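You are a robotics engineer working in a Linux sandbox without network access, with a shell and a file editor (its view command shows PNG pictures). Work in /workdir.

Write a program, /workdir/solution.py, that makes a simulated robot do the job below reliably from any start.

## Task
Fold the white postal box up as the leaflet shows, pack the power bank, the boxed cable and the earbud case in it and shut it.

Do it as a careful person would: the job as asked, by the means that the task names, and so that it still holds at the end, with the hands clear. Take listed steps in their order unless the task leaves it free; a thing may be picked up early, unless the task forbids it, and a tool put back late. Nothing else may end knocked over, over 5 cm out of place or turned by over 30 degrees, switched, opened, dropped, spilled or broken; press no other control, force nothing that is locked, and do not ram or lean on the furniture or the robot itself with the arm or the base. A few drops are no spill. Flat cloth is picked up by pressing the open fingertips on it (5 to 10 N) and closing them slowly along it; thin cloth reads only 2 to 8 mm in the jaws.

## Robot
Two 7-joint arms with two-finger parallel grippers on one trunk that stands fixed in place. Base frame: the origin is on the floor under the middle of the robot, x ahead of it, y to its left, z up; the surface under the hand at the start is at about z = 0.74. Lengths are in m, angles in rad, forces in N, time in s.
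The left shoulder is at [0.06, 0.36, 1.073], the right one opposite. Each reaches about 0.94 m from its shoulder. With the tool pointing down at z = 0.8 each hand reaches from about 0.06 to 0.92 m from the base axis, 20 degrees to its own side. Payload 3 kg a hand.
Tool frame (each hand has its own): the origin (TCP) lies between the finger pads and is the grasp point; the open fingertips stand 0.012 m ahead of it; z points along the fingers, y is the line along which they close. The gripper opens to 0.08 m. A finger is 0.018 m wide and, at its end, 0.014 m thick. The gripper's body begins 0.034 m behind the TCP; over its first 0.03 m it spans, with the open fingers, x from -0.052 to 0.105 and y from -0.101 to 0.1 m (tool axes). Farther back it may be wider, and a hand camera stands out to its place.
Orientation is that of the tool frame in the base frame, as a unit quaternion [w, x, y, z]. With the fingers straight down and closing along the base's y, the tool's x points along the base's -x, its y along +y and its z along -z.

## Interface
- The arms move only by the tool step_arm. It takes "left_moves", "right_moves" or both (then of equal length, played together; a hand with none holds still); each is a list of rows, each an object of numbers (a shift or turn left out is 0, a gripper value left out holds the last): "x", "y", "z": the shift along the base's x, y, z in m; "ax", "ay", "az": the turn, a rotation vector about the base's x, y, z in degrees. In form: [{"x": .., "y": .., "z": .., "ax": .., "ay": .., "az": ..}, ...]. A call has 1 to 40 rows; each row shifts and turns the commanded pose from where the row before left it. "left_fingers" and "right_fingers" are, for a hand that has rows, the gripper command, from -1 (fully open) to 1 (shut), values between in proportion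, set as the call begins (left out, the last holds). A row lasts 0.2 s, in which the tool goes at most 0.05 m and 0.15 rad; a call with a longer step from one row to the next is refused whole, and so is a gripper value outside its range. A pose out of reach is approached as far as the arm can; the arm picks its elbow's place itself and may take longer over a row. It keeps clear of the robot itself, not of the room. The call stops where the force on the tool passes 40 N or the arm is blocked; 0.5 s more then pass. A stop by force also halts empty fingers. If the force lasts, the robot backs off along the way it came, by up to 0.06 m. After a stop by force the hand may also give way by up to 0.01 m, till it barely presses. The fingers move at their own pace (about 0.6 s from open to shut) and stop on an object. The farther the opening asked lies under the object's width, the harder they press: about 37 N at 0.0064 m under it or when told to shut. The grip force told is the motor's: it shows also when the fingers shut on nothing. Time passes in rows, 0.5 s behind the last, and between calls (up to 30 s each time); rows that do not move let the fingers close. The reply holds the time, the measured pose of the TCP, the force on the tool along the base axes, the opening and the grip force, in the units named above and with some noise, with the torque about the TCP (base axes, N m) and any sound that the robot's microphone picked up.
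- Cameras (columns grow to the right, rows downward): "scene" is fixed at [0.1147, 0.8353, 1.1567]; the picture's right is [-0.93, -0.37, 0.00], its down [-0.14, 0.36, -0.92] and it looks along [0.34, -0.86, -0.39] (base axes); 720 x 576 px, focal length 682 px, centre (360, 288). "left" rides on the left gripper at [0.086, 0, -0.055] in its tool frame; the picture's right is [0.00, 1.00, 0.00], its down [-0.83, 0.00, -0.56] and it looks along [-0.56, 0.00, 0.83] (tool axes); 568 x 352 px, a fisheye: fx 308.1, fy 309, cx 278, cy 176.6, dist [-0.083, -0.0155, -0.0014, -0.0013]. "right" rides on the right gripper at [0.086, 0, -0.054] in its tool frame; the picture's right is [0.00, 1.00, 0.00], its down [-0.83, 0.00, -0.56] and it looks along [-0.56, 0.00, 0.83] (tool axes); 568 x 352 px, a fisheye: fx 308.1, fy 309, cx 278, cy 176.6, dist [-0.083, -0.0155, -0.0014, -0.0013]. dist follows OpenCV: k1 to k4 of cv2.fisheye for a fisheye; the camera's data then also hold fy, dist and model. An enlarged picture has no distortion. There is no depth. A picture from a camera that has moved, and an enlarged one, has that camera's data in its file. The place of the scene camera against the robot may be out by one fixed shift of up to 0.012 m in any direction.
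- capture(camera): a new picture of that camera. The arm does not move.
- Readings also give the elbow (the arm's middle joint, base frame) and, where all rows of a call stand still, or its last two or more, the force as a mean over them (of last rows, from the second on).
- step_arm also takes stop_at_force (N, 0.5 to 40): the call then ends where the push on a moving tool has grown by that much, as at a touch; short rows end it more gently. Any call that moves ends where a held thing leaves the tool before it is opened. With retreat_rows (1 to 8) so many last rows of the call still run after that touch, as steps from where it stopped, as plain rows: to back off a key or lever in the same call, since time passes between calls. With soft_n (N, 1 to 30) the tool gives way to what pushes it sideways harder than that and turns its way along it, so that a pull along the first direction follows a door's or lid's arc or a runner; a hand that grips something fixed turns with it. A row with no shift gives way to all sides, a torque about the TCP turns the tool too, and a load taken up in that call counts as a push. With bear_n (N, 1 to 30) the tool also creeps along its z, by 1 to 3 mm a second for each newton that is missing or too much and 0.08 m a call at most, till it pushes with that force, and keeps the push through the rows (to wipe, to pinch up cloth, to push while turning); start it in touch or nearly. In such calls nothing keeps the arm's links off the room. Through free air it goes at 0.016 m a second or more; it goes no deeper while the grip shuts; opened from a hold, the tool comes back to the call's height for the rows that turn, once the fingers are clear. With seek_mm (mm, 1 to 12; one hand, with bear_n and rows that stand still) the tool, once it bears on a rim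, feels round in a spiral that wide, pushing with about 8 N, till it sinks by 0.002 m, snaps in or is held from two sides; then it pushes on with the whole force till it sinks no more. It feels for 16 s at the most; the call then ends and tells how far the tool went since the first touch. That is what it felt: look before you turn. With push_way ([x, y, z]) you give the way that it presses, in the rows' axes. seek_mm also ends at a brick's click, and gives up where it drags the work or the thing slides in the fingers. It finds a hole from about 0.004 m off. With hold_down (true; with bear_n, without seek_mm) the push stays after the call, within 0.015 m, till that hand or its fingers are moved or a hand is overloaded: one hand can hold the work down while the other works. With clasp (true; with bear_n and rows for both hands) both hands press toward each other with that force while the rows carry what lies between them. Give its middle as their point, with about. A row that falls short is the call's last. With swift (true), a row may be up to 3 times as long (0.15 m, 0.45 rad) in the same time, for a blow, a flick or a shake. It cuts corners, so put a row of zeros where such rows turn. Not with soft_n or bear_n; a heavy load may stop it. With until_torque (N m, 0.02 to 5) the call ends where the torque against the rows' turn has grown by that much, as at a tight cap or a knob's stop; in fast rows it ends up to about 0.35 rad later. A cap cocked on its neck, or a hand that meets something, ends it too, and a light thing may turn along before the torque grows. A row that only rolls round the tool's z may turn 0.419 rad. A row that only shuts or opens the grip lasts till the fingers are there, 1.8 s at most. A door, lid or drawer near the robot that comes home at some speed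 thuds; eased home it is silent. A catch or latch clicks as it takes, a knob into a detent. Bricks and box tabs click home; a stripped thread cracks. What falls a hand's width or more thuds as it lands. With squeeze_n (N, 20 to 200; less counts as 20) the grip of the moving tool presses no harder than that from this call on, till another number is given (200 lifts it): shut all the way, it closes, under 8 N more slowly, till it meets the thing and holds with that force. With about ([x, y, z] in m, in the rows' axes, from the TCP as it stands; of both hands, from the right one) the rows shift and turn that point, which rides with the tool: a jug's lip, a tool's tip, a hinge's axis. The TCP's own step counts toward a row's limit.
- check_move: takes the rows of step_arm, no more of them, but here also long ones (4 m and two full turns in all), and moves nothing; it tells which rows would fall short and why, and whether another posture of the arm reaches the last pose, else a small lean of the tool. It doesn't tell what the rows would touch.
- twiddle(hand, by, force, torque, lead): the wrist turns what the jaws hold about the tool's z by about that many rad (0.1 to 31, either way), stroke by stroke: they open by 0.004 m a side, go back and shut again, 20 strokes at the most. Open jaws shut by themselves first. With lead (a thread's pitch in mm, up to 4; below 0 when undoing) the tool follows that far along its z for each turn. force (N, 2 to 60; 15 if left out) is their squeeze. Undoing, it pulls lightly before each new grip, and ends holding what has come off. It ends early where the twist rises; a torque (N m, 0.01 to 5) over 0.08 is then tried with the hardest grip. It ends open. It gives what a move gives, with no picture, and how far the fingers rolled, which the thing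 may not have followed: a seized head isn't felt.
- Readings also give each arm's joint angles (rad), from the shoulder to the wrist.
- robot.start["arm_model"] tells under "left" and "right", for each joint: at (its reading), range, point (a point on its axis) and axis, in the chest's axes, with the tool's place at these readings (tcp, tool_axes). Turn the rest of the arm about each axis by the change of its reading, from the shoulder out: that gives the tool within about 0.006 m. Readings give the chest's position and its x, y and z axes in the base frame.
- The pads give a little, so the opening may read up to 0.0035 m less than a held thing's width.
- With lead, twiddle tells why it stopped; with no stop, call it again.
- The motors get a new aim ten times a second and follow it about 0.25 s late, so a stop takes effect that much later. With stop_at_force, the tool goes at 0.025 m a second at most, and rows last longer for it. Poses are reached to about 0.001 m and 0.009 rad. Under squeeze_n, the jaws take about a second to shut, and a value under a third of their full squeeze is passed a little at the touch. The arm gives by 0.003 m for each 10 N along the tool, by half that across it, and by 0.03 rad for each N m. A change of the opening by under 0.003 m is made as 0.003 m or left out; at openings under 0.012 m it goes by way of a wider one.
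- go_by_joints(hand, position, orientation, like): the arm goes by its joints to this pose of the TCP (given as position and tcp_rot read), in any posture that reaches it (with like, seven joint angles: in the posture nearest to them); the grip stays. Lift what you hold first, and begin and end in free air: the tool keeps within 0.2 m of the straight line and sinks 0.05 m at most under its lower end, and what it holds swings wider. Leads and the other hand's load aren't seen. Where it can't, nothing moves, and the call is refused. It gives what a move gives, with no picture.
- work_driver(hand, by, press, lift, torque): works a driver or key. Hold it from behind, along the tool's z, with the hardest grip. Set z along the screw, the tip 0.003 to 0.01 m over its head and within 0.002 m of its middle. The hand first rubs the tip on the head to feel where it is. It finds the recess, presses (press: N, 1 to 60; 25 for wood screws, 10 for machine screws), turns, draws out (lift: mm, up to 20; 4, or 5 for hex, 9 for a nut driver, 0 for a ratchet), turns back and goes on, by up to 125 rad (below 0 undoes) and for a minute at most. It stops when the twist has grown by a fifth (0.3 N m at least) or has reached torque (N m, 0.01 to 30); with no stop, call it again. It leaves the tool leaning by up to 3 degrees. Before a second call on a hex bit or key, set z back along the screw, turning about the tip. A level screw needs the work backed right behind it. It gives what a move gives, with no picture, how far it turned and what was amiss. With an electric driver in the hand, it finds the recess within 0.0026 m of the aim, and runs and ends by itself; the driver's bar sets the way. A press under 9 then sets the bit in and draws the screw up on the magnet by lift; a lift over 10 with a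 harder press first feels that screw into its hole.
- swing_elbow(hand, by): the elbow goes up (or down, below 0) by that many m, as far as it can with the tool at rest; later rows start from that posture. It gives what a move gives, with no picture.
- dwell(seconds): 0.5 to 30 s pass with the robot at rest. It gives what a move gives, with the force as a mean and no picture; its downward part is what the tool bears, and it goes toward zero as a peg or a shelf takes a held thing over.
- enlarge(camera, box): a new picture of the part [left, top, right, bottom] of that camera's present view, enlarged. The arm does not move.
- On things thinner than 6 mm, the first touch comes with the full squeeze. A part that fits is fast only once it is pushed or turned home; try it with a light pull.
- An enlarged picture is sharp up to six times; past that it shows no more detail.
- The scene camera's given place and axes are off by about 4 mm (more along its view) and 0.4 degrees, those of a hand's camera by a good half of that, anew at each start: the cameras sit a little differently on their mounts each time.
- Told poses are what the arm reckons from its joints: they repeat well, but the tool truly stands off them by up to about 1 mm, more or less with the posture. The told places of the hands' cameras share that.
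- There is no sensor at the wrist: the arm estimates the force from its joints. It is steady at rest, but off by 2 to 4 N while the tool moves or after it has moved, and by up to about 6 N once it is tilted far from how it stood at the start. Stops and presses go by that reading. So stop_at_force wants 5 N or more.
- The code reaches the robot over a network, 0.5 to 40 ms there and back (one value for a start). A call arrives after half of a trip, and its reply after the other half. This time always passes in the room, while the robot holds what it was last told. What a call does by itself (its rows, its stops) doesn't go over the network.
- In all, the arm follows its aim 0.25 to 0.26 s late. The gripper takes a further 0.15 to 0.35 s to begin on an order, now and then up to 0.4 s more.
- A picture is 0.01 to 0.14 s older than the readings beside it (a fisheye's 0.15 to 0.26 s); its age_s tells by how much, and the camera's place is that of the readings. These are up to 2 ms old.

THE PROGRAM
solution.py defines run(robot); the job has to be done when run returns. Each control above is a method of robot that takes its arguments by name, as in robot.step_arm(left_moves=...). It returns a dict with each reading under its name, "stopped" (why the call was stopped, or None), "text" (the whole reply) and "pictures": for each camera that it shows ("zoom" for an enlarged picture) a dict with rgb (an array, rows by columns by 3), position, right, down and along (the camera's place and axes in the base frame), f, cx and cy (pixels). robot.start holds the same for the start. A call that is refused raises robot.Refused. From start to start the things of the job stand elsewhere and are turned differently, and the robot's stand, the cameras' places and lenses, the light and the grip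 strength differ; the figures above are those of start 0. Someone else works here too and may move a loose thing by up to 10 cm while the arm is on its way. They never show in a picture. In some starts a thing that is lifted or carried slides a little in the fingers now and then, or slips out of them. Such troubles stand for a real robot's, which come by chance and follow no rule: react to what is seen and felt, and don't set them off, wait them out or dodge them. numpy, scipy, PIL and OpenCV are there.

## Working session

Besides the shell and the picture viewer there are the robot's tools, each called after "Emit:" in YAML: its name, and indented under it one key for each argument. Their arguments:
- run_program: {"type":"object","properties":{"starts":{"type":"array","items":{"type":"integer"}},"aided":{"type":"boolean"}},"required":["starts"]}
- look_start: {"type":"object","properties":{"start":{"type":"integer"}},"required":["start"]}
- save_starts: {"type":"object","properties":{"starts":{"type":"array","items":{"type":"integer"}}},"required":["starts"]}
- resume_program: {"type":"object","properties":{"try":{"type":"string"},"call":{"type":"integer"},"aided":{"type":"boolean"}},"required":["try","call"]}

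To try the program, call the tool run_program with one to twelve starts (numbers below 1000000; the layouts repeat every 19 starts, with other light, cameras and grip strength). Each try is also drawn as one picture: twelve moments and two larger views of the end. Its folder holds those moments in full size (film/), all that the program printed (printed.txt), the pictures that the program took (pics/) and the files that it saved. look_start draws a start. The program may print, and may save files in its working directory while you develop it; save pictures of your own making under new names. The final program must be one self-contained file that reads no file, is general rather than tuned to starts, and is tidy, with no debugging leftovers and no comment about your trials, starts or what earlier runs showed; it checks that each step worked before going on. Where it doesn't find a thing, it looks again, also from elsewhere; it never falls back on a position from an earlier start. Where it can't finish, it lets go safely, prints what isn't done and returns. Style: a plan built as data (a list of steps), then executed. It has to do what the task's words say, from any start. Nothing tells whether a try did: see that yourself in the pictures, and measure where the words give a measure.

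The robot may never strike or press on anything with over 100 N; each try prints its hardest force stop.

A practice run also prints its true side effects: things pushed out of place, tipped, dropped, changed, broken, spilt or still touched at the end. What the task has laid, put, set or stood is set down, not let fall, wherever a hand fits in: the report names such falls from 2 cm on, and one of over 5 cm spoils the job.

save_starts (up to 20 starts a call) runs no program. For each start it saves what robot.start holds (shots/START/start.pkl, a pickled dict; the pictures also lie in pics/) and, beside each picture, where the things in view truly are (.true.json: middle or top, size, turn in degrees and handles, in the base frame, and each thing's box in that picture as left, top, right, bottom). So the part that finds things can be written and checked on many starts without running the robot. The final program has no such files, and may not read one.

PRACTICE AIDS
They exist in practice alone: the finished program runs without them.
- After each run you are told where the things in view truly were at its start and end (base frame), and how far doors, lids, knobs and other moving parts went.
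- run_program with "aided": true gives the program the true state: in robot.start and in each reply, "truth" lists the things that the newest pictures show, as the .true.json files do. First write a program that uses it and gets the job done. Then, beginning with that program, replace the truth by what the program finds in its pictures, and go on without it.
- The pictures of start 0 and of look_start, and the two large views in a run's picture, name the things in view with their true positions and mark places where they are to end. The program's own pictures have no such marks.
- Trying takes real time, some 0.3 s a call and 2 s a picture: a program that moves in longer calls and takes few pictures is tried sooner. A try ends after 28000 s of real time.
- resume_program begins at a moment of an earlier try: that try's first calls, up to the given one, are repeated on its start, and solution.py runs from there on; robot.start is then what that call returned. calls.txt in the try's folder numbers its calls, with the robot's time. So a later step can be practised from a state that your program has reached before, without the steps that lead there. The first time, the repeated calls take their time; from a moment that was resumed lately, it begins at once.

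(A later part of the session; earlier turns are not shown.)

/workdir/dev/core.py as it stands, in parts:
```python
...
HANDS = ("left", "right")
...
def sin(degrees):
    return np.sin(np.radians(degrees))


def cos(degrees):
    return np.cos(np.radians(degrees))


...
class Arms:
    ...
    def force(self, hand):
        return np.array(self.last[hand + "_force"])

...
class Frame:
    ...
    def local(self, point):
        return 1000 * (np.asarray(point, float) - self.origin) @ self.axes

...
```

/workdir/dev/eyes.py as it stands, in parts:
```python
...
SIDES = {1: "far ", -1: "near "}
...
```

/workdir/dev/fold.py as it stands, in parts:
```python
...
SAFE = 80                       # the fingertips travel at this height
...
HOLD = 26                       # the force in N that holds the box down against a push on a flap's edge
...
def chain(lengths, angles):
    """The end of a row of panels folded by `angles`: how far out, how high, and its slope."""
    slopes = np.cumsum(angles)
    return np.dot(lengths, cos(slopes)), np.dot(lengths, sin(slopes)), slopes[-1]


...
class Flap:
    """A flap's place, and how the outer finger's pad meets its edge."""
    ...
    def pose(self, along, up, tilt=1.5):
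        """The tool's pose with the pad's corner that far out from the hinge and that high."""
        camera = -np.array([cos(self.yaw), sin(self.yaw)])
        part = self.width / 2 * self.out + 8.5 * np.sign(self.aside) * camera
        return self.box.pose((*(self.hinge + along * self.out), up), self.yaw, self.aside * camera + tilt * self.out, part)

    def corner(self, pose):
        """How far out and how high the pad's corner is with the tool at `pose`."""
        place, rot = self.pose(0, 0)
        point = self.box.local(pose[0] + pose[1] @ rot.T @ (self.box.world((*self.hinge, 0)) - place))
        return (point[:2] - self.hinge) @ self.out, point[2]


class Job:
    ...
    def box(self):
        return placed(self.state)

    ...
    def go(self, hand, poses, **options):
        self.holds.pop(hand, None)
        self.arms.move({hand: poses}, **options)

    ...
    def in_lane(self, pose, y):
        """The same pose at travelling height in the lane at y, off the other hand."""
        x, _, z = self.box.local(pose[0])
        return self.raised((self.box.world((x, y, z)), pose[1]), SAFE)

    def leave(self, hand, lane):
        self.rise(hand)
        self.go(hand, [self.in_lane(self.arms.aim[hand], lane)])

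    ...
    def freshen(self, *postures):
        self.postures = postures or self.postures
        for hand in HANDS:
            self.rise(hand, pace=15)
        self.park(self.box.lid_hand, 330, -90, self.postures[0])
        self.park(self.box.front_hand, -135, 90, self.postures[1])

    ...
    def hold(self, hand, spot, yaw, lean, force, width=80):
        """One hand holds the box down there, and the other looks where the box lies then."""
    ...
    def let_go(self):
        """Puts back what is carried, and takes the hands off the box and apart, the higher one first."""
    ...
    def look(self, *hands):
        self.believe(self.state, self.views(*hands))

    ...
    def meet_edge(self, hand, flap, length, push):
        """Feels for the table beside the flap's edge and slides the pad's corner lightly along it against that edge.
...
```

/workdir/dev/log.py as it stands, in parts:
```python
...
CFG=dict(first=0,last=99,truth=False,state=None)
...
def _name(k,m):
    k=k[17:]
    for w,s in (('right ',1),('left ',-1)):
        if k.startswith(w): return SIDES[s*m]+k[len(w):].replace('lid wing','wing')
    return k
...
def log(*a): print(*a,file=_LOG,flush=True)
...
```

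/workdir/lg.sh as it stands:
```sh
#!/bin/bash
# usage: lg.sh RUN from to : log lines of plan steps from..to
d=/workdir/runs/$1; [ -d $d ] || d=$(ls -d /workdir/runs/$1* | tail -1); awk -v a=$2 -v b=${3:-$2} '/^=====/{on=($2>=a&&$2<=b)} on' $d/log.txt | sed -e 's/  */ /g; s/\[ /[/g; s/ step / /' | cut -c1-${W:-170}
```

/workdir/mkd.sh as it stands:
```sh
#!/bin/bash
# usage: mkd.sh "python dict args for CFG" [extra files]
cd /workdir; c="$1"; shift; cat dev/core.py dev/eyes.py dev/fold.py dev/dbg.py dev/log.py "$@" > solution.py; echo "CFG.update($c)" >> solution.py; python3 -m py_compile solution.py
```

```bash
cd /workdir && cat > dev/x7.py <<'P'

def truth_of(j,name):
    for cam in ('scene',j.box.lid_hand,j.box.front_hand):
        T={t['name']:t for t in j.robot.r.capture(camera=cam)['truth']}
        for k,t in T.items():
            if 'now' in t and _name(k,j.box.mirror)==name: return t
def trial(self,hand,mk,name,length,push,pace):
    t=truth_of(self,name); flap=mk(0); off=(self.box.local(t['pivot'])[:2]-flap.hinge)@flap.out
    flap.hinge=flap.hinge+off*flap.out
    self.go(hand, [flap.pose(length + 6, 20)], jaws={hand: flap.width})
    inset, free = self.meet_edge(hand, flap, length, push)
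    f=self.arms.force(hand)-free; z=flap.corner(self.arms.pose(hand))[1]
    give, path = 0.45 * push, []
    for along, up, slope in [chain([length],[a]) for a in (5,10,12)]:
        deep, lead = give + min(slope / 3, 5), min(slope / 4, 4)
        path.append(flap.pose(along - deep * cos(slope) - lead * sin(slope) + give - inset, up - deep * sin(slope) + lead * cos(slope) - 0.5))
    self.go(hand,path,pace=pace)
    a=truth_of(self,name)['now']
    self.go(hand, [flap.pose(length + 6, 8)], pace=10)
    return '%.0f(%.0f,%.0f,z%.1f)'%(a,f@flap.outward,f[2],z)
def series(self,hand,mk,name,length,push):
    for pace in CFG['paces']:
        o=[]
        for k in range(CFG['n']):
            try: o.append(trial(self,hand,mk,name,length,push,pace))
            except Failed as e: o.append('STOP')
        _pr(name,pace,*o)
def lift_side(self,side):
    hand, name = self.box.front_hand, SIDES[side] + "side"
    self.hold(self.box.lid_hand, (0, 28), -90, (0, 20), HOLD)
    mk=lambda _:Flap(self.box, (101.6 * side, -32), (side, 0), 90, 22)
    self.go(hand, [self.in_lane(mk(0).pose(51, SAFE), -120),mk(0).pose(51, SAFE)])
    series(self,hand,mk,name,45,16)
    self.leave(hand, -120)
    if side<0:
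        self.let_go(); self.freshen(); self.look(*HANDS)
        hand = self.box.lid_hand
        self.hold(self.box.front_hand, (-12, 170), 0, (-20, 0), HOLD, 70)
        mk=lambda _:Flap(self.box, (20, 264.6), (0, 1), -180, 22, 60)
        self.go(hand, [self.in_lane(mk(0).pose(43, 150), 340),mk(0).pose(43, SAFE)])
        series(self,hand,mk,'lid flap',37,18)
        self.let_go()
Job.lift_side=lift_side
TRIES=2
P
./mkd.sh "last=4,paces=(6,1.5,6,1.5),n=3" dev/x7.py
```

```text
(no output)
```

Emit:
run_program:
  starts: [2,7]
  aided: true

```text
start 2: the program ran to its end; ended at 649 s after 650 calls; force stops 0; side effects: none; picture: runs/117_start2/film.png
truly, at the start (base frame, m): white postal box middle [0.521, -0.053, 0.741], turned 4.0 degrees; power bank middle [0.603, 0.345, 0.75], turned 82.0 degrees; white postal box inside top [0.521, -0.051, 0.743], turned 4.0 degrees; boxed cable middle [0.55, -0.329, 0.75], turned 144.0 degrees; earbud case middle [0.416, -0.316, 0.75], turned 2.0 degrees; white postal box right lid wing middle [0.62, 0.152, 0.741], turned to 0.0 degrees (shut 90.0, open 0.0); white postal box lid middle [0.507, 0.14, 0.741], turned to 0.0 degrees (shut 90.0, open 0.0); white postal box lid flap middle [0.5, 0.229, 0.741], turned to 0.0 degrees (shut 90.0, open 0.0); box leaflet middle [0.806, 0.161, 0.873], turned -96.0 degrees; white postal box back wall middle [0.514, 0.046, 0.741], turned to -0.0 degrees (shut 90.0, open 0.0); white postal box right back ear middle [0.637, 0.055, 0.741], turned to 0.0 degrees (shut 90.0, open 0.0); white postal box left lid wing middle [0.393, 0.134, 0.741], turned to 0.0 degrees (shut 90.0, open 0.0); white postal box inner wall middle [0.533, -0.203, 0.741],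 turned to 0.0 degrees (shut 90.0, open 0.0); white postal box left front ear middle [0.406, -0.163, 0.741], turned to -0.0 degrees (shut 90.0, open 0.0); white postal box wall top middle [0.531, -0.177, 0.741], turned to -0.0 degrees (shut 90.0, open 0.0); white postal box left back ear middle [0.39, 0.036, 0.741], turned to 0.0 degrees (shut 90.0, open 0.0)
truly, at the end (base frame, m): white postal box middle [0.497, -0.062, 0.742], turned 0.0 degrees; power bank middle [0.601, 0.384, 0.75], turned 180.0 degrees; white postal box inside top [0.497, -0.061, 0.743], turned 0.0 degrees; boxed cable middle [0.551, -0.442, 0.75], turned 0.0 degrees; earbud case middle [0.403, -0.423, 0.75], turned 1.0 degrees; white postal box back wall middle [0.497, 0.037, 0.742], turned to -0.0 degrees (shut 90.0, open 0.0); white postal box lid flap middle [0.496, 0.22, 0.742], turned to 0.9 degrees (shut 90.0, open 0.0); white postal box lid middle [0.496, 0.131, 0.741], turned to 0.0 degrees (shut 90.0, open 0.0); white postal box left back ear middle [0.373, 0.036, 0.742], turned to 0.2 degrees (shut 90.0, open 0.0); white postal box left lid wing middle [0.382, 0.133, 0.742], turned to 0.1 degrees (shut 90.0, open 0.0); white postal box right back ear middle [0.62, 0.037, 0.742], turned to 0.0 degrees (shut 90.0, open 0.0); white postal box right lid wing middle [0.61, 0.134, 0.742], turned to 0.1 degrees (shut 90.0, open 0.0); white postal box left side middle [0.373, -0.063, 0.742], turned to 0.4 degrees (shut 90.0, open 0.0); white postal box right side middle [0.621, -0.062, 0.742], turned to 0.9 degrees (shut 90.0, open 0.0); white postal box front wall middle [0.497, -0.162, 0.742], turned to 0.0 degrees (shut 90.0, open 0.0); white postal box left front ear middle [0.373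, -0.165, 0.742], turned to 0.2 degrees (shut 90.0, open 0.0)
truly, parts that move: white postal box right lid wing turns from 90 (shut) to 0 (open) degrees: 0 at the start, 0 to 0.1 on the way, 0.1 at the end; white postal box lid turns from 90 (shut) to 0 (open) degrees: 0 at the start, -0.1 to 0 on the way, 0 at the end; white postal box lid flap turns from 90 (shut) to 0 (open) degrees: 0 at the start, 0 to 10.3 on the way, 0.9 at the end; white postal box back wall turns from 90 (shut) to 0 (open) degrees: -0 at the start, -0 to 0.1 on the way, -0 at the end; white postal box right back ear turns from 90 (shut) to 0 (open) degrees: 0 at the start, 0 to 0 on the way, 0 at the end; white postal box left lid wing turns from 90 (shut) to 0 (open) degrees: 0 at the start, 0 to 0.1 on the way, 0.1 at the end; white postal box inner wall turns from 90 (shut) to 0 (open) degrees: 0 at the start, 0 to 0 on the way, -0 at the end; white postal box left front ear turns from 90 (shut) to 0 (open) degrees: -0 at the start, -0 to 0.2 on the way, 0.2 at the end
far side 6 14(15,-1,z1.9) 14(14,-2,z2.4) 16(15,-1,z2.9)
far side 1.5 17(16,-1,z3.8) 1(17,1,z4.0) 2(14,1,z2.3)
far side 6 2(14,3,z1.4) 2(15,3,z3.7) 2(15,-1,z3.2)
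far side 1.5 1(16,-0,z3.1) 1(15,0,z1.8) 1(15,-3,z2.5)
near side 6 -0(5,6,z3.3) -0(6,9,z3.0) -0(8,11,z3.0)
near side 1.5 10(14,4,z2.1) 1(16,0,z2.2) 1(16,4,z2.4)
near side 6 1(16,-0,z2.3) 1(16,3,z2.4) 0(15,-0,z2.4)
near side 1.5 0(16,6,z1.8) 1(15,-2,z2.4) 0(16,6,z1.8)
lid flap 6 1(17,11,z1.6) 10(17,3,z2.1) 1(18,6,z1.9)
lid flap 1.5 10(16,8,z1.6) 10(18,11,z1.7) 1(17,10,z1.4)
lid flap 6 1(18,10,z1.6) 1(17,10,z1.6) 1(17,8,z1.8)
lid flap 1.5 1(16,8,z1.9) 1(17,10,z1.7) 1(18,10,z1.7)

[4] END call 578 t=649

start 7: the program ran to its end; ended at 621 s after 621 calls; force stops 0; side effects: none; picture: runs/117_start7/film.png
truly, at the start (base frame, m): white postal box middle [0.511, 0.1, 0.741], turned 178.0 degrees; power bank middle [0.564, 0.424, 0.75], turned -126.0 degrees; white postal box inside top [0.511, 0.098, 0.743], turned 178.0 degrees; boxed cable middle [0.449, -0.3, 0.75], turned -57.0 degrees; earbud case middle [0.679, -0.266, 0.75], turned -43.0 degrees; white postal box lid flap middle [0.501, -0.183, 0.741], turned to 0.0 degrees (shut 90.0, open 0.0); white postal box left lid wing middle [0.618, -0.101, 0.741], turned to 0.0 degrees (shut 90.0, open 0.0); white postal box inner wall middle [0.516, 0.25, 0.741], turned to 0.0 degrees (shut 90.0, open 0.0); white postal box lid middle [0.504, -0.094, 0.741], turned to 0.0 degrees (shut 90.0, open 0.0); white postal box wall top middle [0.516, 0.225, 0.741], turned to -0.0 degrees (shut 90.0, open 0.0); white postal box front wall middle [0.515, 0.199, 0.741], turned to -0.0 degrees (shut 90.0, open 0.0); white postal box left front ear middle [0.639, 0.197, 0.741], turned to -0.0 degrees (shut 90.0, open 0.0); white postal box right front ear middle [0.391, 0.206, 0.741], turned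 to -0.0 degrees (shut 90.0, open 0.0); white postal box right lid wing middle [0.39, -0.092, 0.741], turned to 0.0 degrees (shut 90.0, open 0.0); white postal box left back ear middle [0.631, -0.003, 0.741], turned to 0.0 degrees (shut 90.0, open 0.0); white postal box back wall middle [0.507, 0.0, 0.741], turned to -0.0 degrees (shut 90.0, open 0.0)
truly, at the end (base frame, m): white postal box middle [0.505, 0.062, 0.742], turned 178.0 degrees; power bank middle [0.565, 0.445, 0.75], turned 0.0 degrees; white postal box inside top [0.505, 0.061, 0.743], turned 178.0 degrees; boxed cable middle [0.452, -0.383, 0.75], turned -180.0 degrees; earbud case middle [0.74, -0.341, 0.75], turned 180.0 degrees; white postal box back wall middle [0.501, -0.037, 0.742], turned to -0.0 degrees (shut 90.0, open 0.0); white postal box lid flap middle [0.494, -0.22, 0.742], turned to 0.1 degrees (shut 90.0, open 0.0); white postal box lid middle [0.498, -0.131, 0.742], turned to 0.0 degrees (shut 90.0, open 0.0); white postal box right back ear middle [0.377, -0.032, 0.742], turned to 0.1 degrees (shut 90.0, open 0.0); white postal box right lid wing middle [0.384, -0.129, 0.742], turned to 0.1 degrees (shut 90.0, open 0.0); white postal box left back ear middle [0.625, -0.041, 0.742], turned to 0.1 degrees (shut 90.0, open 0.0); white postal box left lid wing middle [0.612, -0.138, 0.742], turned to 0.1 degrees (shut 90.0, open 0.0); white postal box right side middle [0.381, 0.067, 0.742], turned to 0.9 degrees (shut 90.0, open 0.0); white postal box left side middle [0.629, 0.058, 0.742], turned to 0.0 degrees (shut 90.0, open 0.0); white postal box front wall middle [0.509, 0.162, 0.742], turned to 0.0 degrees (shut 90.0, open 0.0); white postal box right front ear middle [0.385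, 0.169, 0.742], turned to 0.1 degrees (shut 90.0, open 0.0)
truly, parts that move: white postal box lid flap turns from 90 (shut) to 0 (open) degrees: 0 at the start, 0 to 9.9 on the way, 0.1 at the end; white postal box left lid wing turns from 90 (shut) to 0 (open) degrees: 0 at the start, 0 to 0.1 on the way, 0.1 at the end; white postal box inner wall turns from 90 (shut) to 0 (open) degrees: 0 at the start, 0 to 0 on the way, -0 at the end; white postal box lid turns from 90 (shut) to 0 (open) degrees: 0 at the start, -0.1 to 0 on the way, 0 at the end; white postal box wall top turns from 90 (shut) to 0 (open) degrees: -0 at the start, -0 to -0 on the way, -0 at the end; white postal box front wall turns from 90 (shut) to 0 (open) degrees: -0 at the start, -0 to -0 on the way, 0 at the end; white postal box left front ear turns from 90 (shut) to 0 (open) degrees: -0 at the start, -0 to 0.2 on the way, 0.1 at the end; white postal box right front ear turns from 90 (shut) to 0 (open) degrees: -0 at the start, -0 to 0.1 on the way, 0.1 at the end
far side 6 12(14,4,z2.3) 13(16,2,z2.5) 1(16,2,z2.8)
far side 1.5 0(15,4,z2.2) 0(15,4,z1.9) 0(16,8,z1.9)
far side 6 1(14,4,z1.8) 1(16,-0,z2.6) 1(16,1,z2.6)
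far side 1.5 0(15,0,z2.5) 0(15,1,z2.3) 0(16,2,z2.3)
near side 6 -0(7,10,z3.4) -0(8,10,z3.2) 9(15,4,z1.6)
near side 1.5 9(15,6,z1.7) 9(18,4,z1.7) 9(16,6,z1.7)
near side 6 10(15,7,z1.2) 10(15,2,z1.6) 8(17,6,z1.6)
near side 1.5 10(15,3,z1.7) 1(14,5,z1.4) 1(15,6,z1.7)
lid flap 6 10(18,12,z1.5) 8(18,12,z1.8) 8(17,11,z1.7)
lid flap 1.5 8(19,10,z1.6) 8(18,9,z1.7) 8(16,9,z1.5)
lid flap 6 8(18,12,z1.6) 8(19,12,z1.5) 1(18,9,z1.7)
lid flap 1.5 9(17,11,z1.3) 9(18,10,z1.5) 8(16,11,z1.5)

[4] END call 549 t=621
```

```bash
cd /workdir && python3 - <<'P'
s=open('dev/x7.py').read()
a=s.index('def trial'); b=s.index('def lift_side')
s=s[:a]+'''def snap(j,hand,flap,name,length,free):
    t=truth_of(j,name); a=j.arms; f=a.force(hand)-free
    hinge=(j.box.local(t['pivot'])[:2]-flap.hinge)@flap.out; ang=t['now']; x,z=flap.corner(a.pose(hand))
    tilt=-np.degrees(np.arcsin(a.pose(hand)[1][:,2]@flap.outward))
    return ang,'a%.1f dz%.1f z%.1f pen%.1f F%.0f,%.0f k%.1f|'%(ang,j.box.local(t['pivot'])[2]+length*sin(ang)-z,z,hinge+length*cos(ang)-x,f@flap.outward,f[2],tilt)
def trial(self,hand,mk,name,length,push):
    t=truth_of(self,name); flap=mk(0); off=(self.box.local(t['pivot'])[:2]-flap.hinge)@flap.out
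    flap.hinge=flap.hinge+off*flap.out
    self.go(hand, [flap.pose(length + 6, 20)], jaws={hand: flap.width})
    inset, free = self.meet_edge(hand, flap, length, push)
    o=[snap(self,hand,flap,name,length,free)[1]]
    give = 0.45 * push
    for along, up, slope in [chain([length],[a]) for a in (1,2.5,4,6,8,11)]:
        deep, lead = give + min(slope / 3, 5), min(slope / 4, 4)
        self.go(hand,[flap.pose(along - deep * cos(slope) - lead * sin(slope) + give - inset, up - deep * sin(slope) + lead * cos(slope) - 0.5)],pace=6)
        a,txt=snap(self,hand,flap,name,length,free); o.append(txt)
        if slope>5 and a<2: break
    self.go(hand, [flap.pose(length + 6, 8)], pace=10)
    log('   TRIAL',name,push,'OK' if a>5 else 'SLIP',*o)
    return '%.0f'%a
def series(self,hand,mk,name,length,push):
    for push in CFG['pushes']:
        o=[]
        for k in range(CFG['n']):
            try: o.append(trial(self,hand,mk,name,length,push))
            except Failed as e: o.append('STOP')
        _pr(name,push,*o)
'''+s[b:]
open('dev/x8.py','w').write(s)
P
./mkd.sh "last=4,pushes=(8,12,17),n=3" dev/x8.py
```

```text
(no output)
```

Emit:
run_program:
  starts: [2]
  aided: true

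```text
start 2: the program ran to its end; ended at 790 s after 1030 calls; force stops 1, the hardest at 40 N; side effects: none; picture: runs/118_start2/film.png
truly, at the start (base frame, m): white postal box middle [0.521, -0.053, 0.741], turned 4.0 degrees; power bank middle [0.603, 0.345, 0.75], turned 82.0 degrees; white postal box inside top [0.521, -0.051, 0.743], turned 4.0 degrees; boxed cable middle [0.55, -0.329, 0.75], turned 144.0 degrees; earbud case middle [0.416, -0.316, 0.75], turned 2.0 degrees; white postal box right lid wing middle [0.62, 0.152, 0.741], turned to 0.0 degrees (shut 90.0, open 0.0); white postal box lid middle [0.507, 0.14, 0.741], turned to 0.0 degrees (shut 90.0, open 0.0); white postal box lid flap middle [0.5, 0.229, 0.741], turned to 0.0 degrees (shut 90.0, open 0.0); box leaflet middle [0.806, 0.161, 0.873], turned -96.0 degrees; white postal box back wall middle [0.514, 0.046, 0.741], turned to -0.0 degrees (shut 90.0, open 0.0); white postal box right back ear middle [0.637, 0.055, 0.741], turned to 0.0 degrees (shut 90.0, open 0.0); white postal box left lid wing middle [0.393, 0.134, 0.741], turned to 0.0 degrees (shut 90.0, open 0.0); white postal box inner wall middle [0.533, -0.203, 0.741], turned to 0.0 degrees (shut 90.0, open 0.0); white postal box left front ear middle [0.406, -0.163, 0.741], turned to -0.0 degrees (shut 90.0, open 0.0); white postal box wall top middle [0.531, -0.177, 0.741], turned to -0.0 degrees (shut 90.0, open 0.0); white postal box left back ear middle [0.39, 0.036, 0.741], turned to 0.0 degrees (shut 90.0, open 0.0)
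truly, at the end (base frame, m): white postal box middle [0.527, -0.055, 0.742], turned 8.0 degrees; power bank middle [0.601, 0.386, 0.75], turned -180.0 degrees; white postal box inside top [0.527, -0.054, 0.743], turned 8.0 degrees; boxed cable middle [0.552, -0.442, 0.75], turned 0.0 degrees; earbud case middle [0.404, -0.422, 0.75], turned 0.0 degrees; white postal box back wall middle [0.513, 0.043, 0.742], turned to -0.0 degrees (shut 90.0, open 0.0); white postal box lid flap middle [0.486, 0.224, 0.742], turned to 0.3 degrees (shut 90.0, open 0.0); white postal box lid middle [0.499, 0.136, 0.741], turned to 0.0 degrees (shut 90.0, open 0.0); white postal box left back ear middle [0.39, 0.024, 0.742], turned to 0.1 degrees (shut 90.0, open 0.0); white postal box left lid wing middle [0.386, 0.122, 0.742], turned to 0.1 degrees (shut 90.0, open 0.0); white postal box right back ear middle [0.636, 0.06, 0.742], turned to 0.0 degrees (shut 90.0, open 0.0); white postal box right lid wing middle [0.612, 0.155, 0.742], turned to 0.1 degrees (shut 90.0, open 0.0); white postal box left side middle [0.404, -0.073, 0.742], turned to 0.1 degrees (shut 90.0, open 0.0); white postal box right side middle [0.65, -0.038, 0.742], turned to 0.1 degrees (shut 90.0, open 0.0); white postal box front wall middle [0.541, -0.154, 0.742], turned to 0.0 degrees (shut 90.0, open 0.0); white postal box left front ear middle [0.419, -0.174, 0.742], turned to 0.1 degrees (shut 90.0, open 0.0)
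truly, parts that move: white postal box right lid wing turns from 90 (shut) to 0 (open) degrees: 0 at the start, 0 to 0.1 on the way, 0.1 at the end; white postal box lid turns from 90 (shut) to 0 (open) degrees: 0 at the start, -0.1 to 0 on the way, 0 at the end; white postal box lid flap turns from 90 (shut) to 0 (open) degrees: 0 at the start, 0 to 9 on the way, 0.3 at the end; white postal box back wall turns from 90 (shut) to 0 (open) degrees: -0 at the start, -0 to 0.1 on the way, -0 at the end; white postal box right back ear turns from 90 (shut) to 0 (open) degrees: 0 at the start, 0 to 0 on the way, 0 at the end; white postal box left lid wing turns from 90 (shut) to 0 (open) degrees: 0 at the start, 0 to 0.1 on the way, 0.1 at the end; white postal box inner wall turns from 90 (shut) to 0 (open) degrees: 0 at the start, 0 to 0 on the way, -0 at the end; white postal box left front ear turns from 90 (shut) to 0 (open) degrees: -0 at the start, -0 to 0.1 on the way, 0.1 at the end
far side 8 10 11 13
far side 12 13 13 13
far side 17 1 0 0
near side 8 -0 -0 -0
near side 12 STOP 0 0
near side 17 0 0 -0
[4] MISFIT x2 425 [-67.2 -13.1 -10.5] 
[4] the box doesn't lie as expected
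near side 8 9 9 9
near side 12 9 9 9
near side 17 8 9 8
lid flap 8 1 9 9
lid flap 12 8 9 9
lid flap 17 8 8 8

[4] END call 768 t=790
```

```bash
cd /workdir && grep TRIAL $(ls -d runs/*_start2 | sort -V | tail -1)/log.txt | cut -c10-260
```

```text
far side 8 OK a0.3 dz-0.3 z1.6 pen0.6 F7,6 k1.2| a0.6 dz-0.3 z1.7 pen0.9 F7,2 k1.1| a1.6 dz0.1 z2.2 pen1.0 F7,1 k1.1| a3.7 dz-0.1 z4.0 pen0.8 F8,-1 k1.0| a5.3 dz-0.1 z5.2 pen0.3 F8,-1 k1.0| a7.3 dz-0.4 z7.1 pen0.9 F9,-1 k0.9| a10.4 dz-0.5 z9.6 pen0.6 
far side 8 OK a0.1 dz-0.2 z1.2 pen0.3 F7,4 k1.3| a0.5 dz-0.1 z1.5 pen0.6 F8,0 k1.2| a1.5 dz-0.0 z2.2 pen0.6 F9,-2 k1.1| a3.8 dz-0.2 z4.2 pen0.9 F10,-3 k0.9| a6.0 dz-0.4 z6.1 pen1.1 F10,-3 k1.0| a8.3 dz0.1 z7.4 pen1.4 F11,-4 k0.9| a10.9 dz-0.2 z9.8 pen
far side 8 OK a0.5 dz0.2 z1.2 pen0.7 F7,4 k1.2| a1.1 dz0.3 z1.6 pen0.9 F9,-0 k1.1| a2.7 dz0.1 z3.1 pen0.8 F8,-1 k1.0| a4.2 dz0.1 z4.2 pen0.8 F9,-1 k0.8| a7.1 dz-0.2 z6.7 pen1.3 F11,-2 k0.8| a8.8 dz-0.0 z7.9 pen1.7 F12,-1 k0.8| a12.6 dz-0.2 z11.0 pen1.
far side 12 OK a0.5 dz-0.1 z1.5 pen0.7 F11,3 k1.2| a1.1 dz-0.1 z2.0 pen0.8 F12,-1 k1.0| a3.0 dz-0.2 z3.6 pen1.1 F14,-2 k0.9| a4.9 dz0.0 z4.8 pen1.5 F14,-2 k0.8| a6.6 dz-0.1 z6.2 pen1.4 F14,-3 k0.8| a9.6 dz-0.1 z8.6 pen1.6 F15,-2 k0.7| a12.9 dz-0.4 z11
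far side 12 OK a0.5 dz-0.4 z1.8 pen1.7 F13,2 k0.9| a1.7 dz-0.5 z2.8 pen0.7 F13,-2 k0.8| a3.2 dz-0.2 z3.7 pen1.0 F13,-2 k0.8| a4.8 dz-0.2 z4.9 pen1.1 F13,-2 k0.8| a7.8 dz-0.4 z7.5 pen1.6 F15,-2 k0.6| a9.9 dz-0.2 z8.9 pen2.0 F15,-1 k0.6| a13.0 dz-0.2 z1
far side 12 OK a0.7 dz-0.3 z1.8 pen1.3 F11,1 k1.1| a1.0 dz-0.3 z2.1 pen1.4 F11,-1 k1.0| a2.6 dz-0.2 z3.3 pen1.3 F12,-1 k0.8| a4.7 dz-0.1 z4.8 pen1.4 F14,-2 k0.8| a6.9 dz0.2 z6.2 pen1.8 F15,-2 k0.9| a9.3 dz-0.0 z8.3 pen1.4 F16,-2 k0.7| a12.7 dz-0.3 z11
far side 17 SLIP a1.0 dz-0.1 z1.9 pen1.3 F15,4 k0.8| a2.0 dz-0.5 z3.1 pen1.8 F15,1 k0.7| a3.3 dz-0.3 z3.9 pen1.2 F16,0 k0.6| a3.7 dz-1.3 z5.2 pen1.4 F15,0 k0.7| a0.7 dz-3.4 z4.9 pen9.0 F0,1 k1.3|
far side 17 SLIP a1.8 dz0.2 z2.2 pen1.9 F16,0 k0.7| a3.2 dz-0.0 z3.5 pen1.4 F16,-1 k0.6| a3.6 dz-0.3 z4.2 pen1.5 F15,-1 k0.7| a0.0 dz-2.5 z3.5 pen8.0 F1,-1 k1.3| a0.0 dz-3.9 z4.9 pen8.4 F1,-1 k1.3|
far side 17 SLIP a1.0 dz-0.2 z2.0 pen1.6 F17,2 k0.8| a1.8 dz-0.4 z2.8 pen1.6 F18,0 k0.7| a2.8 dz-0.3 z3.5 pen2.0 F18,-0 k0.7| a-0.0 dz-2.7 z3.7 pen8.4 F2,3 k1.2| a0.0 dz-4.0 z5.0 pen8.4 F2,-1 k1.3|
near side 8 SLIP a-0.0 dz-2.0 z3.0 pen3.3 F7,13 k0.6| a-0.0 dz-2.1 z3.1 pen2.4 F8,10 k0.6| a-0.0 dz-2.1 z3.1 pen3.3 F8,4 k0.9| a-0.0 dz-2.6 z3.6 pen7.6 F1,-1 k1.3| a-0.0 dz-5.2 z6.2 pen9.1 F0,-1 k1.5|
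near side 8 SLIP a-0.0 dz-2.2 z3.2 pen3.5 F6,6 k0.9| a-0.0 dz-2.1 z3.1 pen3.5 F5,9 k0.7| a-0.0 dz-2.1 z3.1 pen3.8 F9,3 k0.9| a-0.0 dz-2.5 z3.5 pen7.5 F-1,1 k1.3| a-0.0 dz-4.7 z5.7 pen9.1 F-1,-1 k1.5|
near side 8 SLIP a-0.0 dz-1.9 z2.9 pen3.2 F6,10 k0.6| a-0.0 dz-1.9 z2.9 pen3.2 F6,10 k0.6| a-0.0 dz-1.9 z2.9 pen3.3 F7,7 k0.7| a-0.0 dz-2.6 z3.6 pen8.5 F0,2 k1.3| a-0.0 dz-4.2 z5.2 pen9.8 F-0,-2 k1.5|
near side 12 SLIP a0.0 dz0.1 z0.9 pen0.7 F1,3 k1.5| a0.0 dz0.1 z0.9 pen0.7 F1,3 k1.5| a0.0 dz-1.1 z2.1 pen1.8 F-0,0 k1.5| a0.0 dz-2.3 z3.3 pen1.8 F-1,1 k1.5| a0.0 dz-4.1 z5.1 pen2.4 F-1,1 k1.5|
near side 12 SLIP a0.0 dz0.1 z0.9 pen2.4 F4,3 k1.5| a0.0 dz0.2 z0.8 pen2.4 F4,3 k1.5| a0.0 dz-1.0 z2.0 pen2.6 F2,-1 k1.5| a0.0 dz-2.0 z3.0 pen2.3 F1,-0 k1.5| a0.0 dz-3.9 z4.9 pen3.6 F1,0 k1.5|
near side 17 SLIP a-0.0 dz0.0 z1.0 pen3.5 F2,2 k1.4| a-0.0 dz0.1 z0.9 pen3.2 F3,2 k1.5| a0.0 dz-0.3 z1.3 pen3.2 F2,-2 k1.3| a0.0 dz-2.1 z3.1 pen3.9 F1,-3 k1.3| a0.0 dz-3.8 z4.8 pen4.5 F1,-3 k1.5|
near side 17 SLIP a-0.0 dz-0.1 z1.1 pen3.9 F4,2 k1.5| a-0.0 dz0.0 z1.0 pen3.9 F4,1 k1.5| a-0.0 dz-1.3 z2.3 pen4.8 F2,-1 k1.3| a-0.0 dz-2.3 z3.3 pen5.0 F-0,-0 k1.3| a0.0 dz-3.8 z4.8 pen6.0 F-0,-2 k1.5|
near side 17 SLIP a-0.0 dz-0.1 z1.1 pen3.7 F3,2 k1.5| a-0.0 dz-0.1 z1.1 pen3.9 F4,3 k1.4| a-0.0 dz-0.9 z1.9 pen4.4 F2,-1 k1.3| a-0.0 dz-2.4 z3.4 pen5.5 F0,-1 k1.3| a-0.0 dz-3.1 z4.1 pen6.5 F-1,-2 k1.4|
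near side 8 OK a0.0 dz0.0 z1.0 pen0.5 F7,4 k1.5| a0.2 dz0.0 z1.1 pen0.6 F5,2 k1.4| a0.6 dz0.0 z1.4 pen0.9 F5,-0 k1.2| a1.8 dz0.2 z2.3 pen0.8 F5,-2 k1.1| a3.8 dz-0.1 z4.0 pen0.2 F8,-2 k1.1| a6.6 dz0.1 z6.0 pen0.3 F8,-3 k1.1| a9.0 dz-0.0 z8.1 pen0.9 F9,
near side 8 OK a0.1 dz0.2 z0.9 pen1.0 F8,4 k1.5| a0.2 dz0.1 z1.1 pen1.1 F7,2 k1.4| a0.8 dz0.0 z1.6 pen1.3 F8,-0 k1.0| a1.8 dz-0.0 z2.4 pen0.5 F8,-2 k1.1| a4.4 dz-0.0 z4.5 pen0.8 F10,-1 k1.0| a6.4 dz0.0 z6.0 pen1.2 F11,-2 k1.0| a9.4 dz0.2 z8.1 pen1.1 F
near side 8 OK a0.2 dz0.1 z1.1 pen0.7 F6,3 k1.5| a0.3 dz0.1 z1.2 pen0.7 F7,3 k1.3| a0.7 dz0.2 z1.4 pen0.9 F9,1 k1.2| a1.4 dz0.1 z2.0 pen1.1 F8,-1 k0.9| a4.0 dz0.1 z4.0 pen1.1 F10,-1 k0.9| a6.6 dz0.1 z6.1 pen1.5 F11,-2 k0.8| a9.0 dz0.1 z7.9 pen0.8 F12,
near side 12 OK a0.5 dz0.1 z1.3 pen0.6 F11,3 k1.2| a0.5 dz0.4 z1.0 pen0.5 F11,3 k1.2| a0.9 dz0.4 z1.3 pen0.6 F13,2 k1.2| a1.5 dz0.4 z1.8 pen0.8 F13,-1 k0.8| a4.1 dz0.3 z4.0 pen1.2 F13,-2 k0.8| a6.5 dz0.2 z5.8 pen1.3 F14,-3 k0.7| a8.9 dz0.4 z7.6 pen1.1
near side 12 OK a0.4 dz0.1 z1.2 pen0.5 F10,4 k1.2| a0.4 dz0.1 z1.2 pen0.6 F11,4 k1.2| a0.7 dz0.0 z1.5 pen0.5 F10,2 k1.0| a2.5 dz0.1 z2.8 pen0.9 F13,-0 k0.9| a3.8 dz0.1 z3.9 pen0.9 F15,-0 k0.7| a6.0 dz0.1 z5.6 pen1.1 F14,-1 k0.6| a8.8 dz0.4 z7.5 pen1.8
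near side 12 OK a-0.0 dz-0.0 z1.0 pen1.0 F11,6 k1.4| a0.2 dz0.1 z1.1 pen1.1 F12,4 k1.3| a0.6 dz0.1 z1.4 pen1.2 F12,2 k1.1| a1.3 dz-0.1 z2.1 pen1.2 F13,-0 k0.8| a4.6 dz0.1 z4.5 pen1.6 F12,-2 k0.8| a6.3 dz0.1 z5.8 pen1.5 F15,-2 k0.8| a8.6 dz0.1 z7.6 pen
near side 17 OK a0.4 dz-0.0 z1.3 pen1.5 F16,3 k1.1| a0.4 dz-0.0 z1.3 pen1.6 F16,3 k1.1| a0.7 dz0.1 z1.5 pen1.7 F15,1 k1.0| a1.2 dz0.1 z1.8 pen1.1 F17,-0 k0.8| a3.1 dz-0.1 z3.5 pen1.2 F16,-2 k0.7| a5.2 dz-0.0 z5.1 pen2.0 F17,-2 k0.5| a8.4 dz0.0 z7.5 pe
near side 17 OK a0.4 dz-0.2 z1.5 pen1.0 F18,4 k1.0| a0.4 dz-0.2 z1.5 pen1.1 F17,4 k1.0| a0.9 dz-0.0 z1.7 pen1.4 F18,2 k0.9| a1.4 dz-0.1 z2.2 pen2.0 F18,0 k0.6| a3.3 dz-0.2 z3.8 pen1.4 F18,-2 k0.4| a5.0 dz0.0 z4.9 pen1.6 F19,-2 k0.5| a8.7 dz-0.1 z7.9 p
near side 17 OK a0.1 dz-0.2 z1.3 pen1.2 F15,7 k1.3| a0.3 dz-0.3 z1.5 pen1.3 F14,5 k1.1| a0.7 dz-0.3 z1.8 pen1.3 F13,3 k1.0| a1.4 dz-0.1 z2.2 pen1.5 F16,1 k0.6| a3.6 dz0.1 z3.8 pen1.9 F15,-1 k0.6| a5.4 dz-0.1 z5.3 pen2.0 F17,-1 k0.4| a8.5 dz0.1 z7.5 pe
lid flap 8 SLIP a0.2 dz-0.3 z1.4 pen1.0 F6,3 k1.5| a0.2 dz-0.3 z1.5 pen1.1 F7,3 k1.4| a0.5 dz-0.4 z1.7 pen1.4 F6,1 k1.3| a1.1 dz-0.4 z2.1 pen1.7 F8,-1 k1.2| a2.8 dz-0.5 z3.3 pen2.1 F9,-2 k1.2| a1.1 dz-4.2 z5.9 pen6.3 F2,1 k1.6|
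lid flap 8 OK a0.8 dz0.4 z1.1 pen1.2 F7,6 k1.7| a0.9 dz0.5 z1.1 pen1.2 F6,4 k1.7| a1.2 dz0.5 z1.3 pen1.5 F5,1 k1.6| a1.8 dz0.3 z1.8 pen1.8 F6,-0 k1.3| a3.7 dz0.1 z3.2 pen1.8 F7,-0 k1.3| a6.1 dz0.3 z4.6 pen2.1 F9,-0 k1.2| a9.0 dz0.3 z6.5 pen1.5 F10,-0 
lid flap 8 OK a0.4 dz-0.2 z1.4 pen0.8 F9,6 k1.6| a0.7 dz-0.1 z1.6 pen1.0 F9,4 k1.5| a1.1 dz0.1 z1.7 pen1.1 F8,1 k1.4| a1.6 dz0.0 z2.0 pen1.3 F8,-1 k1.2| a3.2 dz-0.3 z3.4 pen1.7 F9,-1 k1.1| a5.3 dz-0.1 z4.5 pen1.9 F11,-2 k1.1| a9.0 dz-0.1 z6.9 pen2.5 F
lid flap 12 OK a0.4 dz0.1 z1.2 pen1.0 F11,10 k1.7| a0.6 dz-0.1 z1.5 pen1.3 F10,7 k1.6| a1.0 dz-0.2 z1.8 pen1.7 F9,4 k1.4| a1.7 dz-0.1 z2.2 pen2.1 F11,2 k1.3| a3.7 dz0.1 z3.3 pen2.1 F12,1 k1.3| a5.2 dz0.1 z4.3 pen2.4 F14,1 k1.1| a8.4 dz-0.0 z6.4 pen2.1
lid flap 12 OK a0.2 dz0.2 z1.0 pen0.2 F12,9 k1.7| a0.9 dz0.0 z1.6 pen1.1 F11,5 k1.4| a1.2 dz-0.0 z1.8 pen1.1 F9,1 k1.2| a1.7 dz0.0 z2.1 pen1.5 F9,-0 k1.1| a3.6 dz-0.0 z3.3 pen1.8 F11,-1 k1.0| a5.1 dz0.1 z4.2 pen2.0 F12,-1 k0.9| a8.8 dz-0.0 z6.7 pen2.3
lid flap 12 OK a0.3 dz-0.2 z1.4 pen1.1 F12,6 k1.6| a0.6 dz-0.1 z1.5 pen1.3 F12,4 k1.5| a1.0 dz-0.1 z1.8 pen1.6 F11,2 k1.4| a1.6 dz0.1 z1.9 pen1.8 F11,-0 k1.2| a3.2 dz-0.1 z3.2 pen1.9 F14,-1 k1.1| a5.5 dz-0.2 z4.7 pen2.6 F15,-0 k1.0| a8.6 dz-0.2 z6.7 p
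lid flap 17 OK a0.4 dz-0.1 z1.4 pen1.5 F16,9 k1.5| a0.9 dz-0.2 z1.8 pen2.3 F17,6 k1.4| a0.8 dz-0.3 z1.8 pen2.2 F16,6 k1.3| a1.3 dz-0.2 z2.1 pen2.7 F17,2 k1.2| a2.8 dz-0.1 z2.9 pen2.9 F15,-0 k0.9| a4.2 dz-0.0 z3.7 pen2.6 F16,-2 k0.8| a7.9 dz-0.2 z6.3 p
lid flap 17 OK a0.7 dz-0.2 z1.6 pen1.4 F16,11 k1.3| a1.0 dz-0.1 z1.7 pen1.7 F15,8 k1.3| a1.4 dz-0.1 z2.0 pen2.0 F15,5 k1.1| a1.9 dz0.0 z2.2 pen2.1 F14,2 k1.0| a2.5 dz0.1 z2.5 pen3.1 F16,-0 k0.7| a4.6 dz-0.0 z4.0 pen3.5 F17,-1 k0.6| a8.2 dz0.1 z6.2 pen
lid flap 17 OK a0.5 dz-0.2 z1.5 pen1.1 F17,11 k1.5| a0.8 dz-0.1 z1.7 pen1.3 F17,8 k1.4| a1.1 dz-0.3 z2.0 pen1.6 F17,6 k1.2| a1.6 dz0.1 z2.0 pen2.2 F16,2 k1.1| a3.2 dz-0.2 z3.3 pen2.5 F17,-0 k0.8| a4.5 dz-0.2 z4.1 pen2.7 F17,-0 k0.8| a8.0 dz0.0 z6.1 pe
```

```bash
cd /workdir; W=175 ./lg.sh 114_start5 4 | grep -v "ITEM\|AGREE" | sed -n '1,16p'; echo ...; W=175 ./lg.sh 114_start5 4 | grep -v "ITEM\|AGREE" | grep -B9 "PRINT" | tail -11; echo; W=175 ./lg.sh 114_start5 2 | grep -v "ITEM\|AGREE" | grep -B9 "PRINT"; echo; W=200 ./lg.sh 114_start9 4 | grep -v "ITEM\|AGREE" | grep -B6 -A3 -m1 "PRINT"; W=200 ./lg.sh 114_start9 4 | grep -v "ITEM\|AGREE" | sed -n 1,14p
```

```text
===== 4 lift the near side call 157
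158 t212 L [0.9 26.2 5.9] F[-8 4 26] o80 *W [-112.1 -115.3 84.6] F[2 2 -1] o80 e37 j0.3 e50 j0.2
159 t214 L [1. 26.1 5.9] F[-6 4 24] o80 *W [-112. -23. 84.1] F[-1 -2 -1] o80 e37 j0.3 e43 j0.1
160 t216 L [1.1 26.1 5.9] F[-6 4 25] o80 *W [-111.8 -23.6 12.9] F[1 0 -1] o80 e37 j0.3 e36 j-0.1
161 t217 L [1.2 26.2 5.9] F[-6 3 24] o80 *W [-110.8 -23.7 5.2] F[0 0 6] o80 e37 j0.3 e37 j-0.0
162 t218 L [1.2 26.2 5.9] F[-6 3 24] o80 *W [-110.8 -23.7 5.3] F[0 0 2] o80 e37 j0.3 e37 j-0.0
163 t219 L [1.2 26.1 5.9] F[-6 3 24] o80 *W [-105.8 -23.7 5.4] F[-1 -3 3] o80 d[-0.6 0.4 1.3] e37 j0.3 e36 j-0.1
164 t220 L [1.7 26.1 6.1] F[-4 3 24] o80 *W [-104.6 -23.9 5.5] F[-7 -2 3] o80 e37 j0.3 e36 j-0.1
165 t221 L [2.7 26.2 6. ] F[-2 4 23] o80 *W [-103.2 -24.3 5.4] F[-8 -1 4] o80 e37 j0.3 e36 j-0.1
166 t222 L [3.8 26.9 6. ] F[2 3 21] o80 *W [-101.6 -24.6 5.4] F[-14 -1 5] o80 e37 j0.3 e35 j-0.1
167 t223 *W [-98.3 -24.1 8.7] F[0 1 -2] o80 d[-27.1 0.1 -25.4] row 3 (left hand): the force on the tool passed its limit at 40 e37 j0.3 e36 j-0.1
 PRINT the arm stopped: stopped in row 3 (left hand): the force on the tool passed its limit at 40 N (the readings are from after the stop); the commanded pose is now the meas
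168 t224 *W [-98.5 -23.8 8.8] F[0 0 -2] o80 e37 j0.3 e36 j-0.1
169 t225 *W [-98.7 -24.4 80.9] F[1 1 -3] o80 e37 j0.3 e43 j0.1
170 t226 *W [-98. -63.5 80.9] F[1 0 -1] o80 e37 j0.3 e46 j0.1
171 t227 *L [6.1 28.1 6.4] F[0 1 0] o80 e37 j0.3 e46 j0.1
...
--
202 t265 L [-0.1 28.2 6. ] F[0 1 24] o80 *W [-112.8 -24.1 83.8] F[2 -2 0] o80 e37 j0.3 e45 j0.2
203 t267 L [-0.1 28.2 6. ] F[0 2 24] o80 *W [-111.9 -23.3 12. ] F[2 0 -2] o80 e37 j0.3 e39 j-0.0
204 t268 L [-0.1 28.2 6. ] F[0 3 24] o80 *W [-110.9 -24.6 5.2] F[-2 0 8] o80 e37 j0.3 e39 j-0.0
205 t269 L [-0.1 28.2 6. ] F[0 3 24] o80 *W [-111. -24.7 5.2] F[-1 1 5] o80 e37 j0.3 e39 j-0.0
206 t270 L [-0.1 28.2 6. ] F[0 3 24] o80 *W [-106.8 -24.3 5.3] F[-2 -1 6] o80 e37 j0.3 e39 j-0.0
207 t271 L [0. 28.2 6. ] F[1 2 23] o80 *W [-105.7 -24.2 5.4] F[-11 -2 5] o80 e37 j0.3 e39 j-0.0
208 t272 L [0.1 28.2 6. ] F[1 2 23] o80 *W [-105.5 -24.2 5.4] F[-11 -2 5] o80 e37 j0.3 e39 j-0.0
209 t272 L [0.2 28.4 5.9] F[2 2 23] o80 *W [-105.1 -24.1 5.3] F[-14 -3 6] o80 e37 j0.3 e39 j-0.0
210 t273 *W [-103. -24.8 6.2] F[0 -1 -1] o80 d[-28.6 -0.6 -28. ] row 2 (left hand): the force on the tool passed its limit at 40 e37 j0.3 e39 j-0.0
 PRINT the arm stopped: stopped in row 2 (left hand): the force on the tool passed its limit at 40 N (the readings are from after the stop); the commanded pose is now the meas

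58 t95 *W [0.3 -134. 169.6] F[1 0 0] o80 e51 j0.8 e43 j0.8
 LOOK (59, 'right') [-1.3 0.7 0.5] | x 0.4497 y 0.0462 yaw 2.51
61 t96 *L [-0.4 205.9 80.2] F[0 2 1] o60 e45 j0.7 e43 j0.8
62 t97 *L [-0.1 205.5 13.9] F[0 0 0] o60 e47 j0.6 e43 j0.8
63 t99 *L [0.1 206.1 4.4] F[-2 3 13] o60 e47 j0.6 e43 j0.8
64 t100 L [0.1 206.1 4.4] F[-3 2 14] o60 *W [0.3 -49.2 80. ] F[0 -1 0] o60 e47 j0.6 e38 j0.6
65 t101 L [0.1 206.1 4.4] F[-3 3 14] o60 *W [-0. -48.9 13.7] F[0 -1 -2] o60 e47 j0.6 e36 j0.5
66 t103 L [0.1 206.1 4.4] F[-2 3 13] o60 *W [0.4 -49.1 4.2] F[-1 -2 9] o60 e47 j0.6 e36 j0.5
67 t104 *L [0.9 203.7 4.6] F[-1 1 0] o60 d[-53.6 107.1 4. ] *W [0.6 -50.3 4.8] F[0 0 -2] o60 d[-42.7 108. 4.2] row 4 (left hand): the force on the tool passed its limit at 40 
 PRINT the arm stopped: stopped in row 4 (left hand): the force on the tool passed its limit at 40 N (the readings are from after the stop); the commanded pose is now the meas

167 t233 L [6.2 29.9 5.8] F[5 2 25] o80 *W [-93.8 -25.9 5.4] F[-11 0 6] o80 e32 j-0.2 e36 j0.4
168 t236 L [6.3 29.7 5.8] F[4 2 25] o80 *W [-65.1 -26.4 34.8] F[-1 -1 0] o80 d[-2.2 -2.3 0.6] e32 j-0.2 e37 j0.4
169 t238 L [6.2 29.7 5.8] F[4 2 26] o80 *W [-115.3 -26.9 32.4] F[2 1 0] o80 d[-2.5 -2.8 0.9] e32 j-0.2 e36 j0.5
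170 t238 L [6.2 29.7 5.8] F[4 1 24] o80 *W [-114.5 -26.6 81.4] F[1 0 -1] o80 d[-1.8 -2.4 0.5] e32 j-0.2 e37 j0.4
171 t240 L [6.1 29.7 5.8] F[3 2 26] o80 *W [-115.1 -117.8 82.2] F[0 1 -1] o80 d[-2.4 -2.3 1.3] e32 j-0.2 e43 j0.3
172 t243 L [5.9 29.5 5.9] F[3 2 25] o80 *W [-1.8 -134.6 170.8] F[0 0 1] o80 d[-2. -2.4 0.4] e32 j-0.2 e28 j-0.6
 PRINT the arm stopped: row 7 (row 7: joint 5, 6 at its end (1 is at the shoulder); short by 0.001 m and 0.122 rad)
173 t243 L [5.9 29.5 5.9] F[3 2 26] o80 *W [-1.9 -134.6 170.5] F[0 0 1] o80 e32 j-0.2 e28 j-0.6
174 t244 L [5.8 29.4 5.9] F[3 3 26] o80 *W [-1.2 -174.3 170.5] F[-1 1 0] o80 e32 j-0.2 e30 j-0.6
175 t245 *L [5.8 29.5 5.9] F[3 2 25] o80 e32 j-0.2 e30 j-0.6
===== 4 lift the near side call 120
121 t182 L [0.8 28.8 5.6] F[-5 1 28] o80 *W [-112. -115.3 83.7] F[0 1 1] o80 e32 j-0.2 e45 j0.3
122 t183 L [0.9 28.8 5.6] F[-5 0 28] o80 *W [-111.9 -24.2 83.4] F[0 -1 0] o80 e32 j-0.2 e39 j0.4
123 t185 L [1. 28.8 5.6] F[-5 2 28] o80 *W [-111.7 -24.4 11.7] F[0 0 1] o80 e32 j-0.2 e37 j0.5
124 t186 L [1. 28.8 5.6] F[-4 2 28] o80 *W [-110.6 -23.6 5.2] F[0 0 10] o80 e32 j-0.2 e37 j0.5
125 t187 L [1.1 28.8 5.6] F[-4 1 28] o80 *W [-110.6 -23.6 5.2] F[0 0 8] o80 e32 j-0.2 e37 j0.5
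126 t188 L [1.2 28.8 5.6] F[-4 1 28] o80 *W [-105.9 -23.7 5.2] F[-5 0 5] o80 e32 j-0.2 e37 j0.5
127 t189 L [1.3 28.7 5.6] F[-4 1 27] o80 *W [-104.9 -24. 5.6] F[-8 -1 6] o80 e32 j-0.2 e37 j0.5
128 t190 L [2.7 29.2 5.7] F[-1 2 26] o80 *W [-103. -24.6 5.4] F[-10 -2 6] o80 e32 j-0.2 e37 j0.5
129 t191 L [3.9 29.4 5.9] F[1 2 27] o80 *W [-101.6 -24.8 5.4] F[-13 -4 5] o80 e32 j-0.2 e37 j0.5
130 t191 L [4.7 29.5 5.9] F[2 3 26] o80 *W [-101. -24.9 5.7] F[-13 -4 4] o80 e32 j-0.2 e37 j0.5
131 t192 L [4.8 29.6 5.9] F[2 3 26] o80 *W [-100.7 -25. 5.6] F[-15 -5 5] o80 e32 j-0.2 e37 j0.5
132 t195 L [6.4 30.6 5.8] F[5 5 26] o79 *W [-68.8 -24.2 34.1] F[-1 -1 0] o80 e32 j-0.2 e38 j0.4
133 t196 L [6.3 30.5 5.8] F[5 4 25] o79 *W [-112.2 -24.3 31.5] F[2 -1 1] o80 e32 j-0.2 e37 j0.5
```

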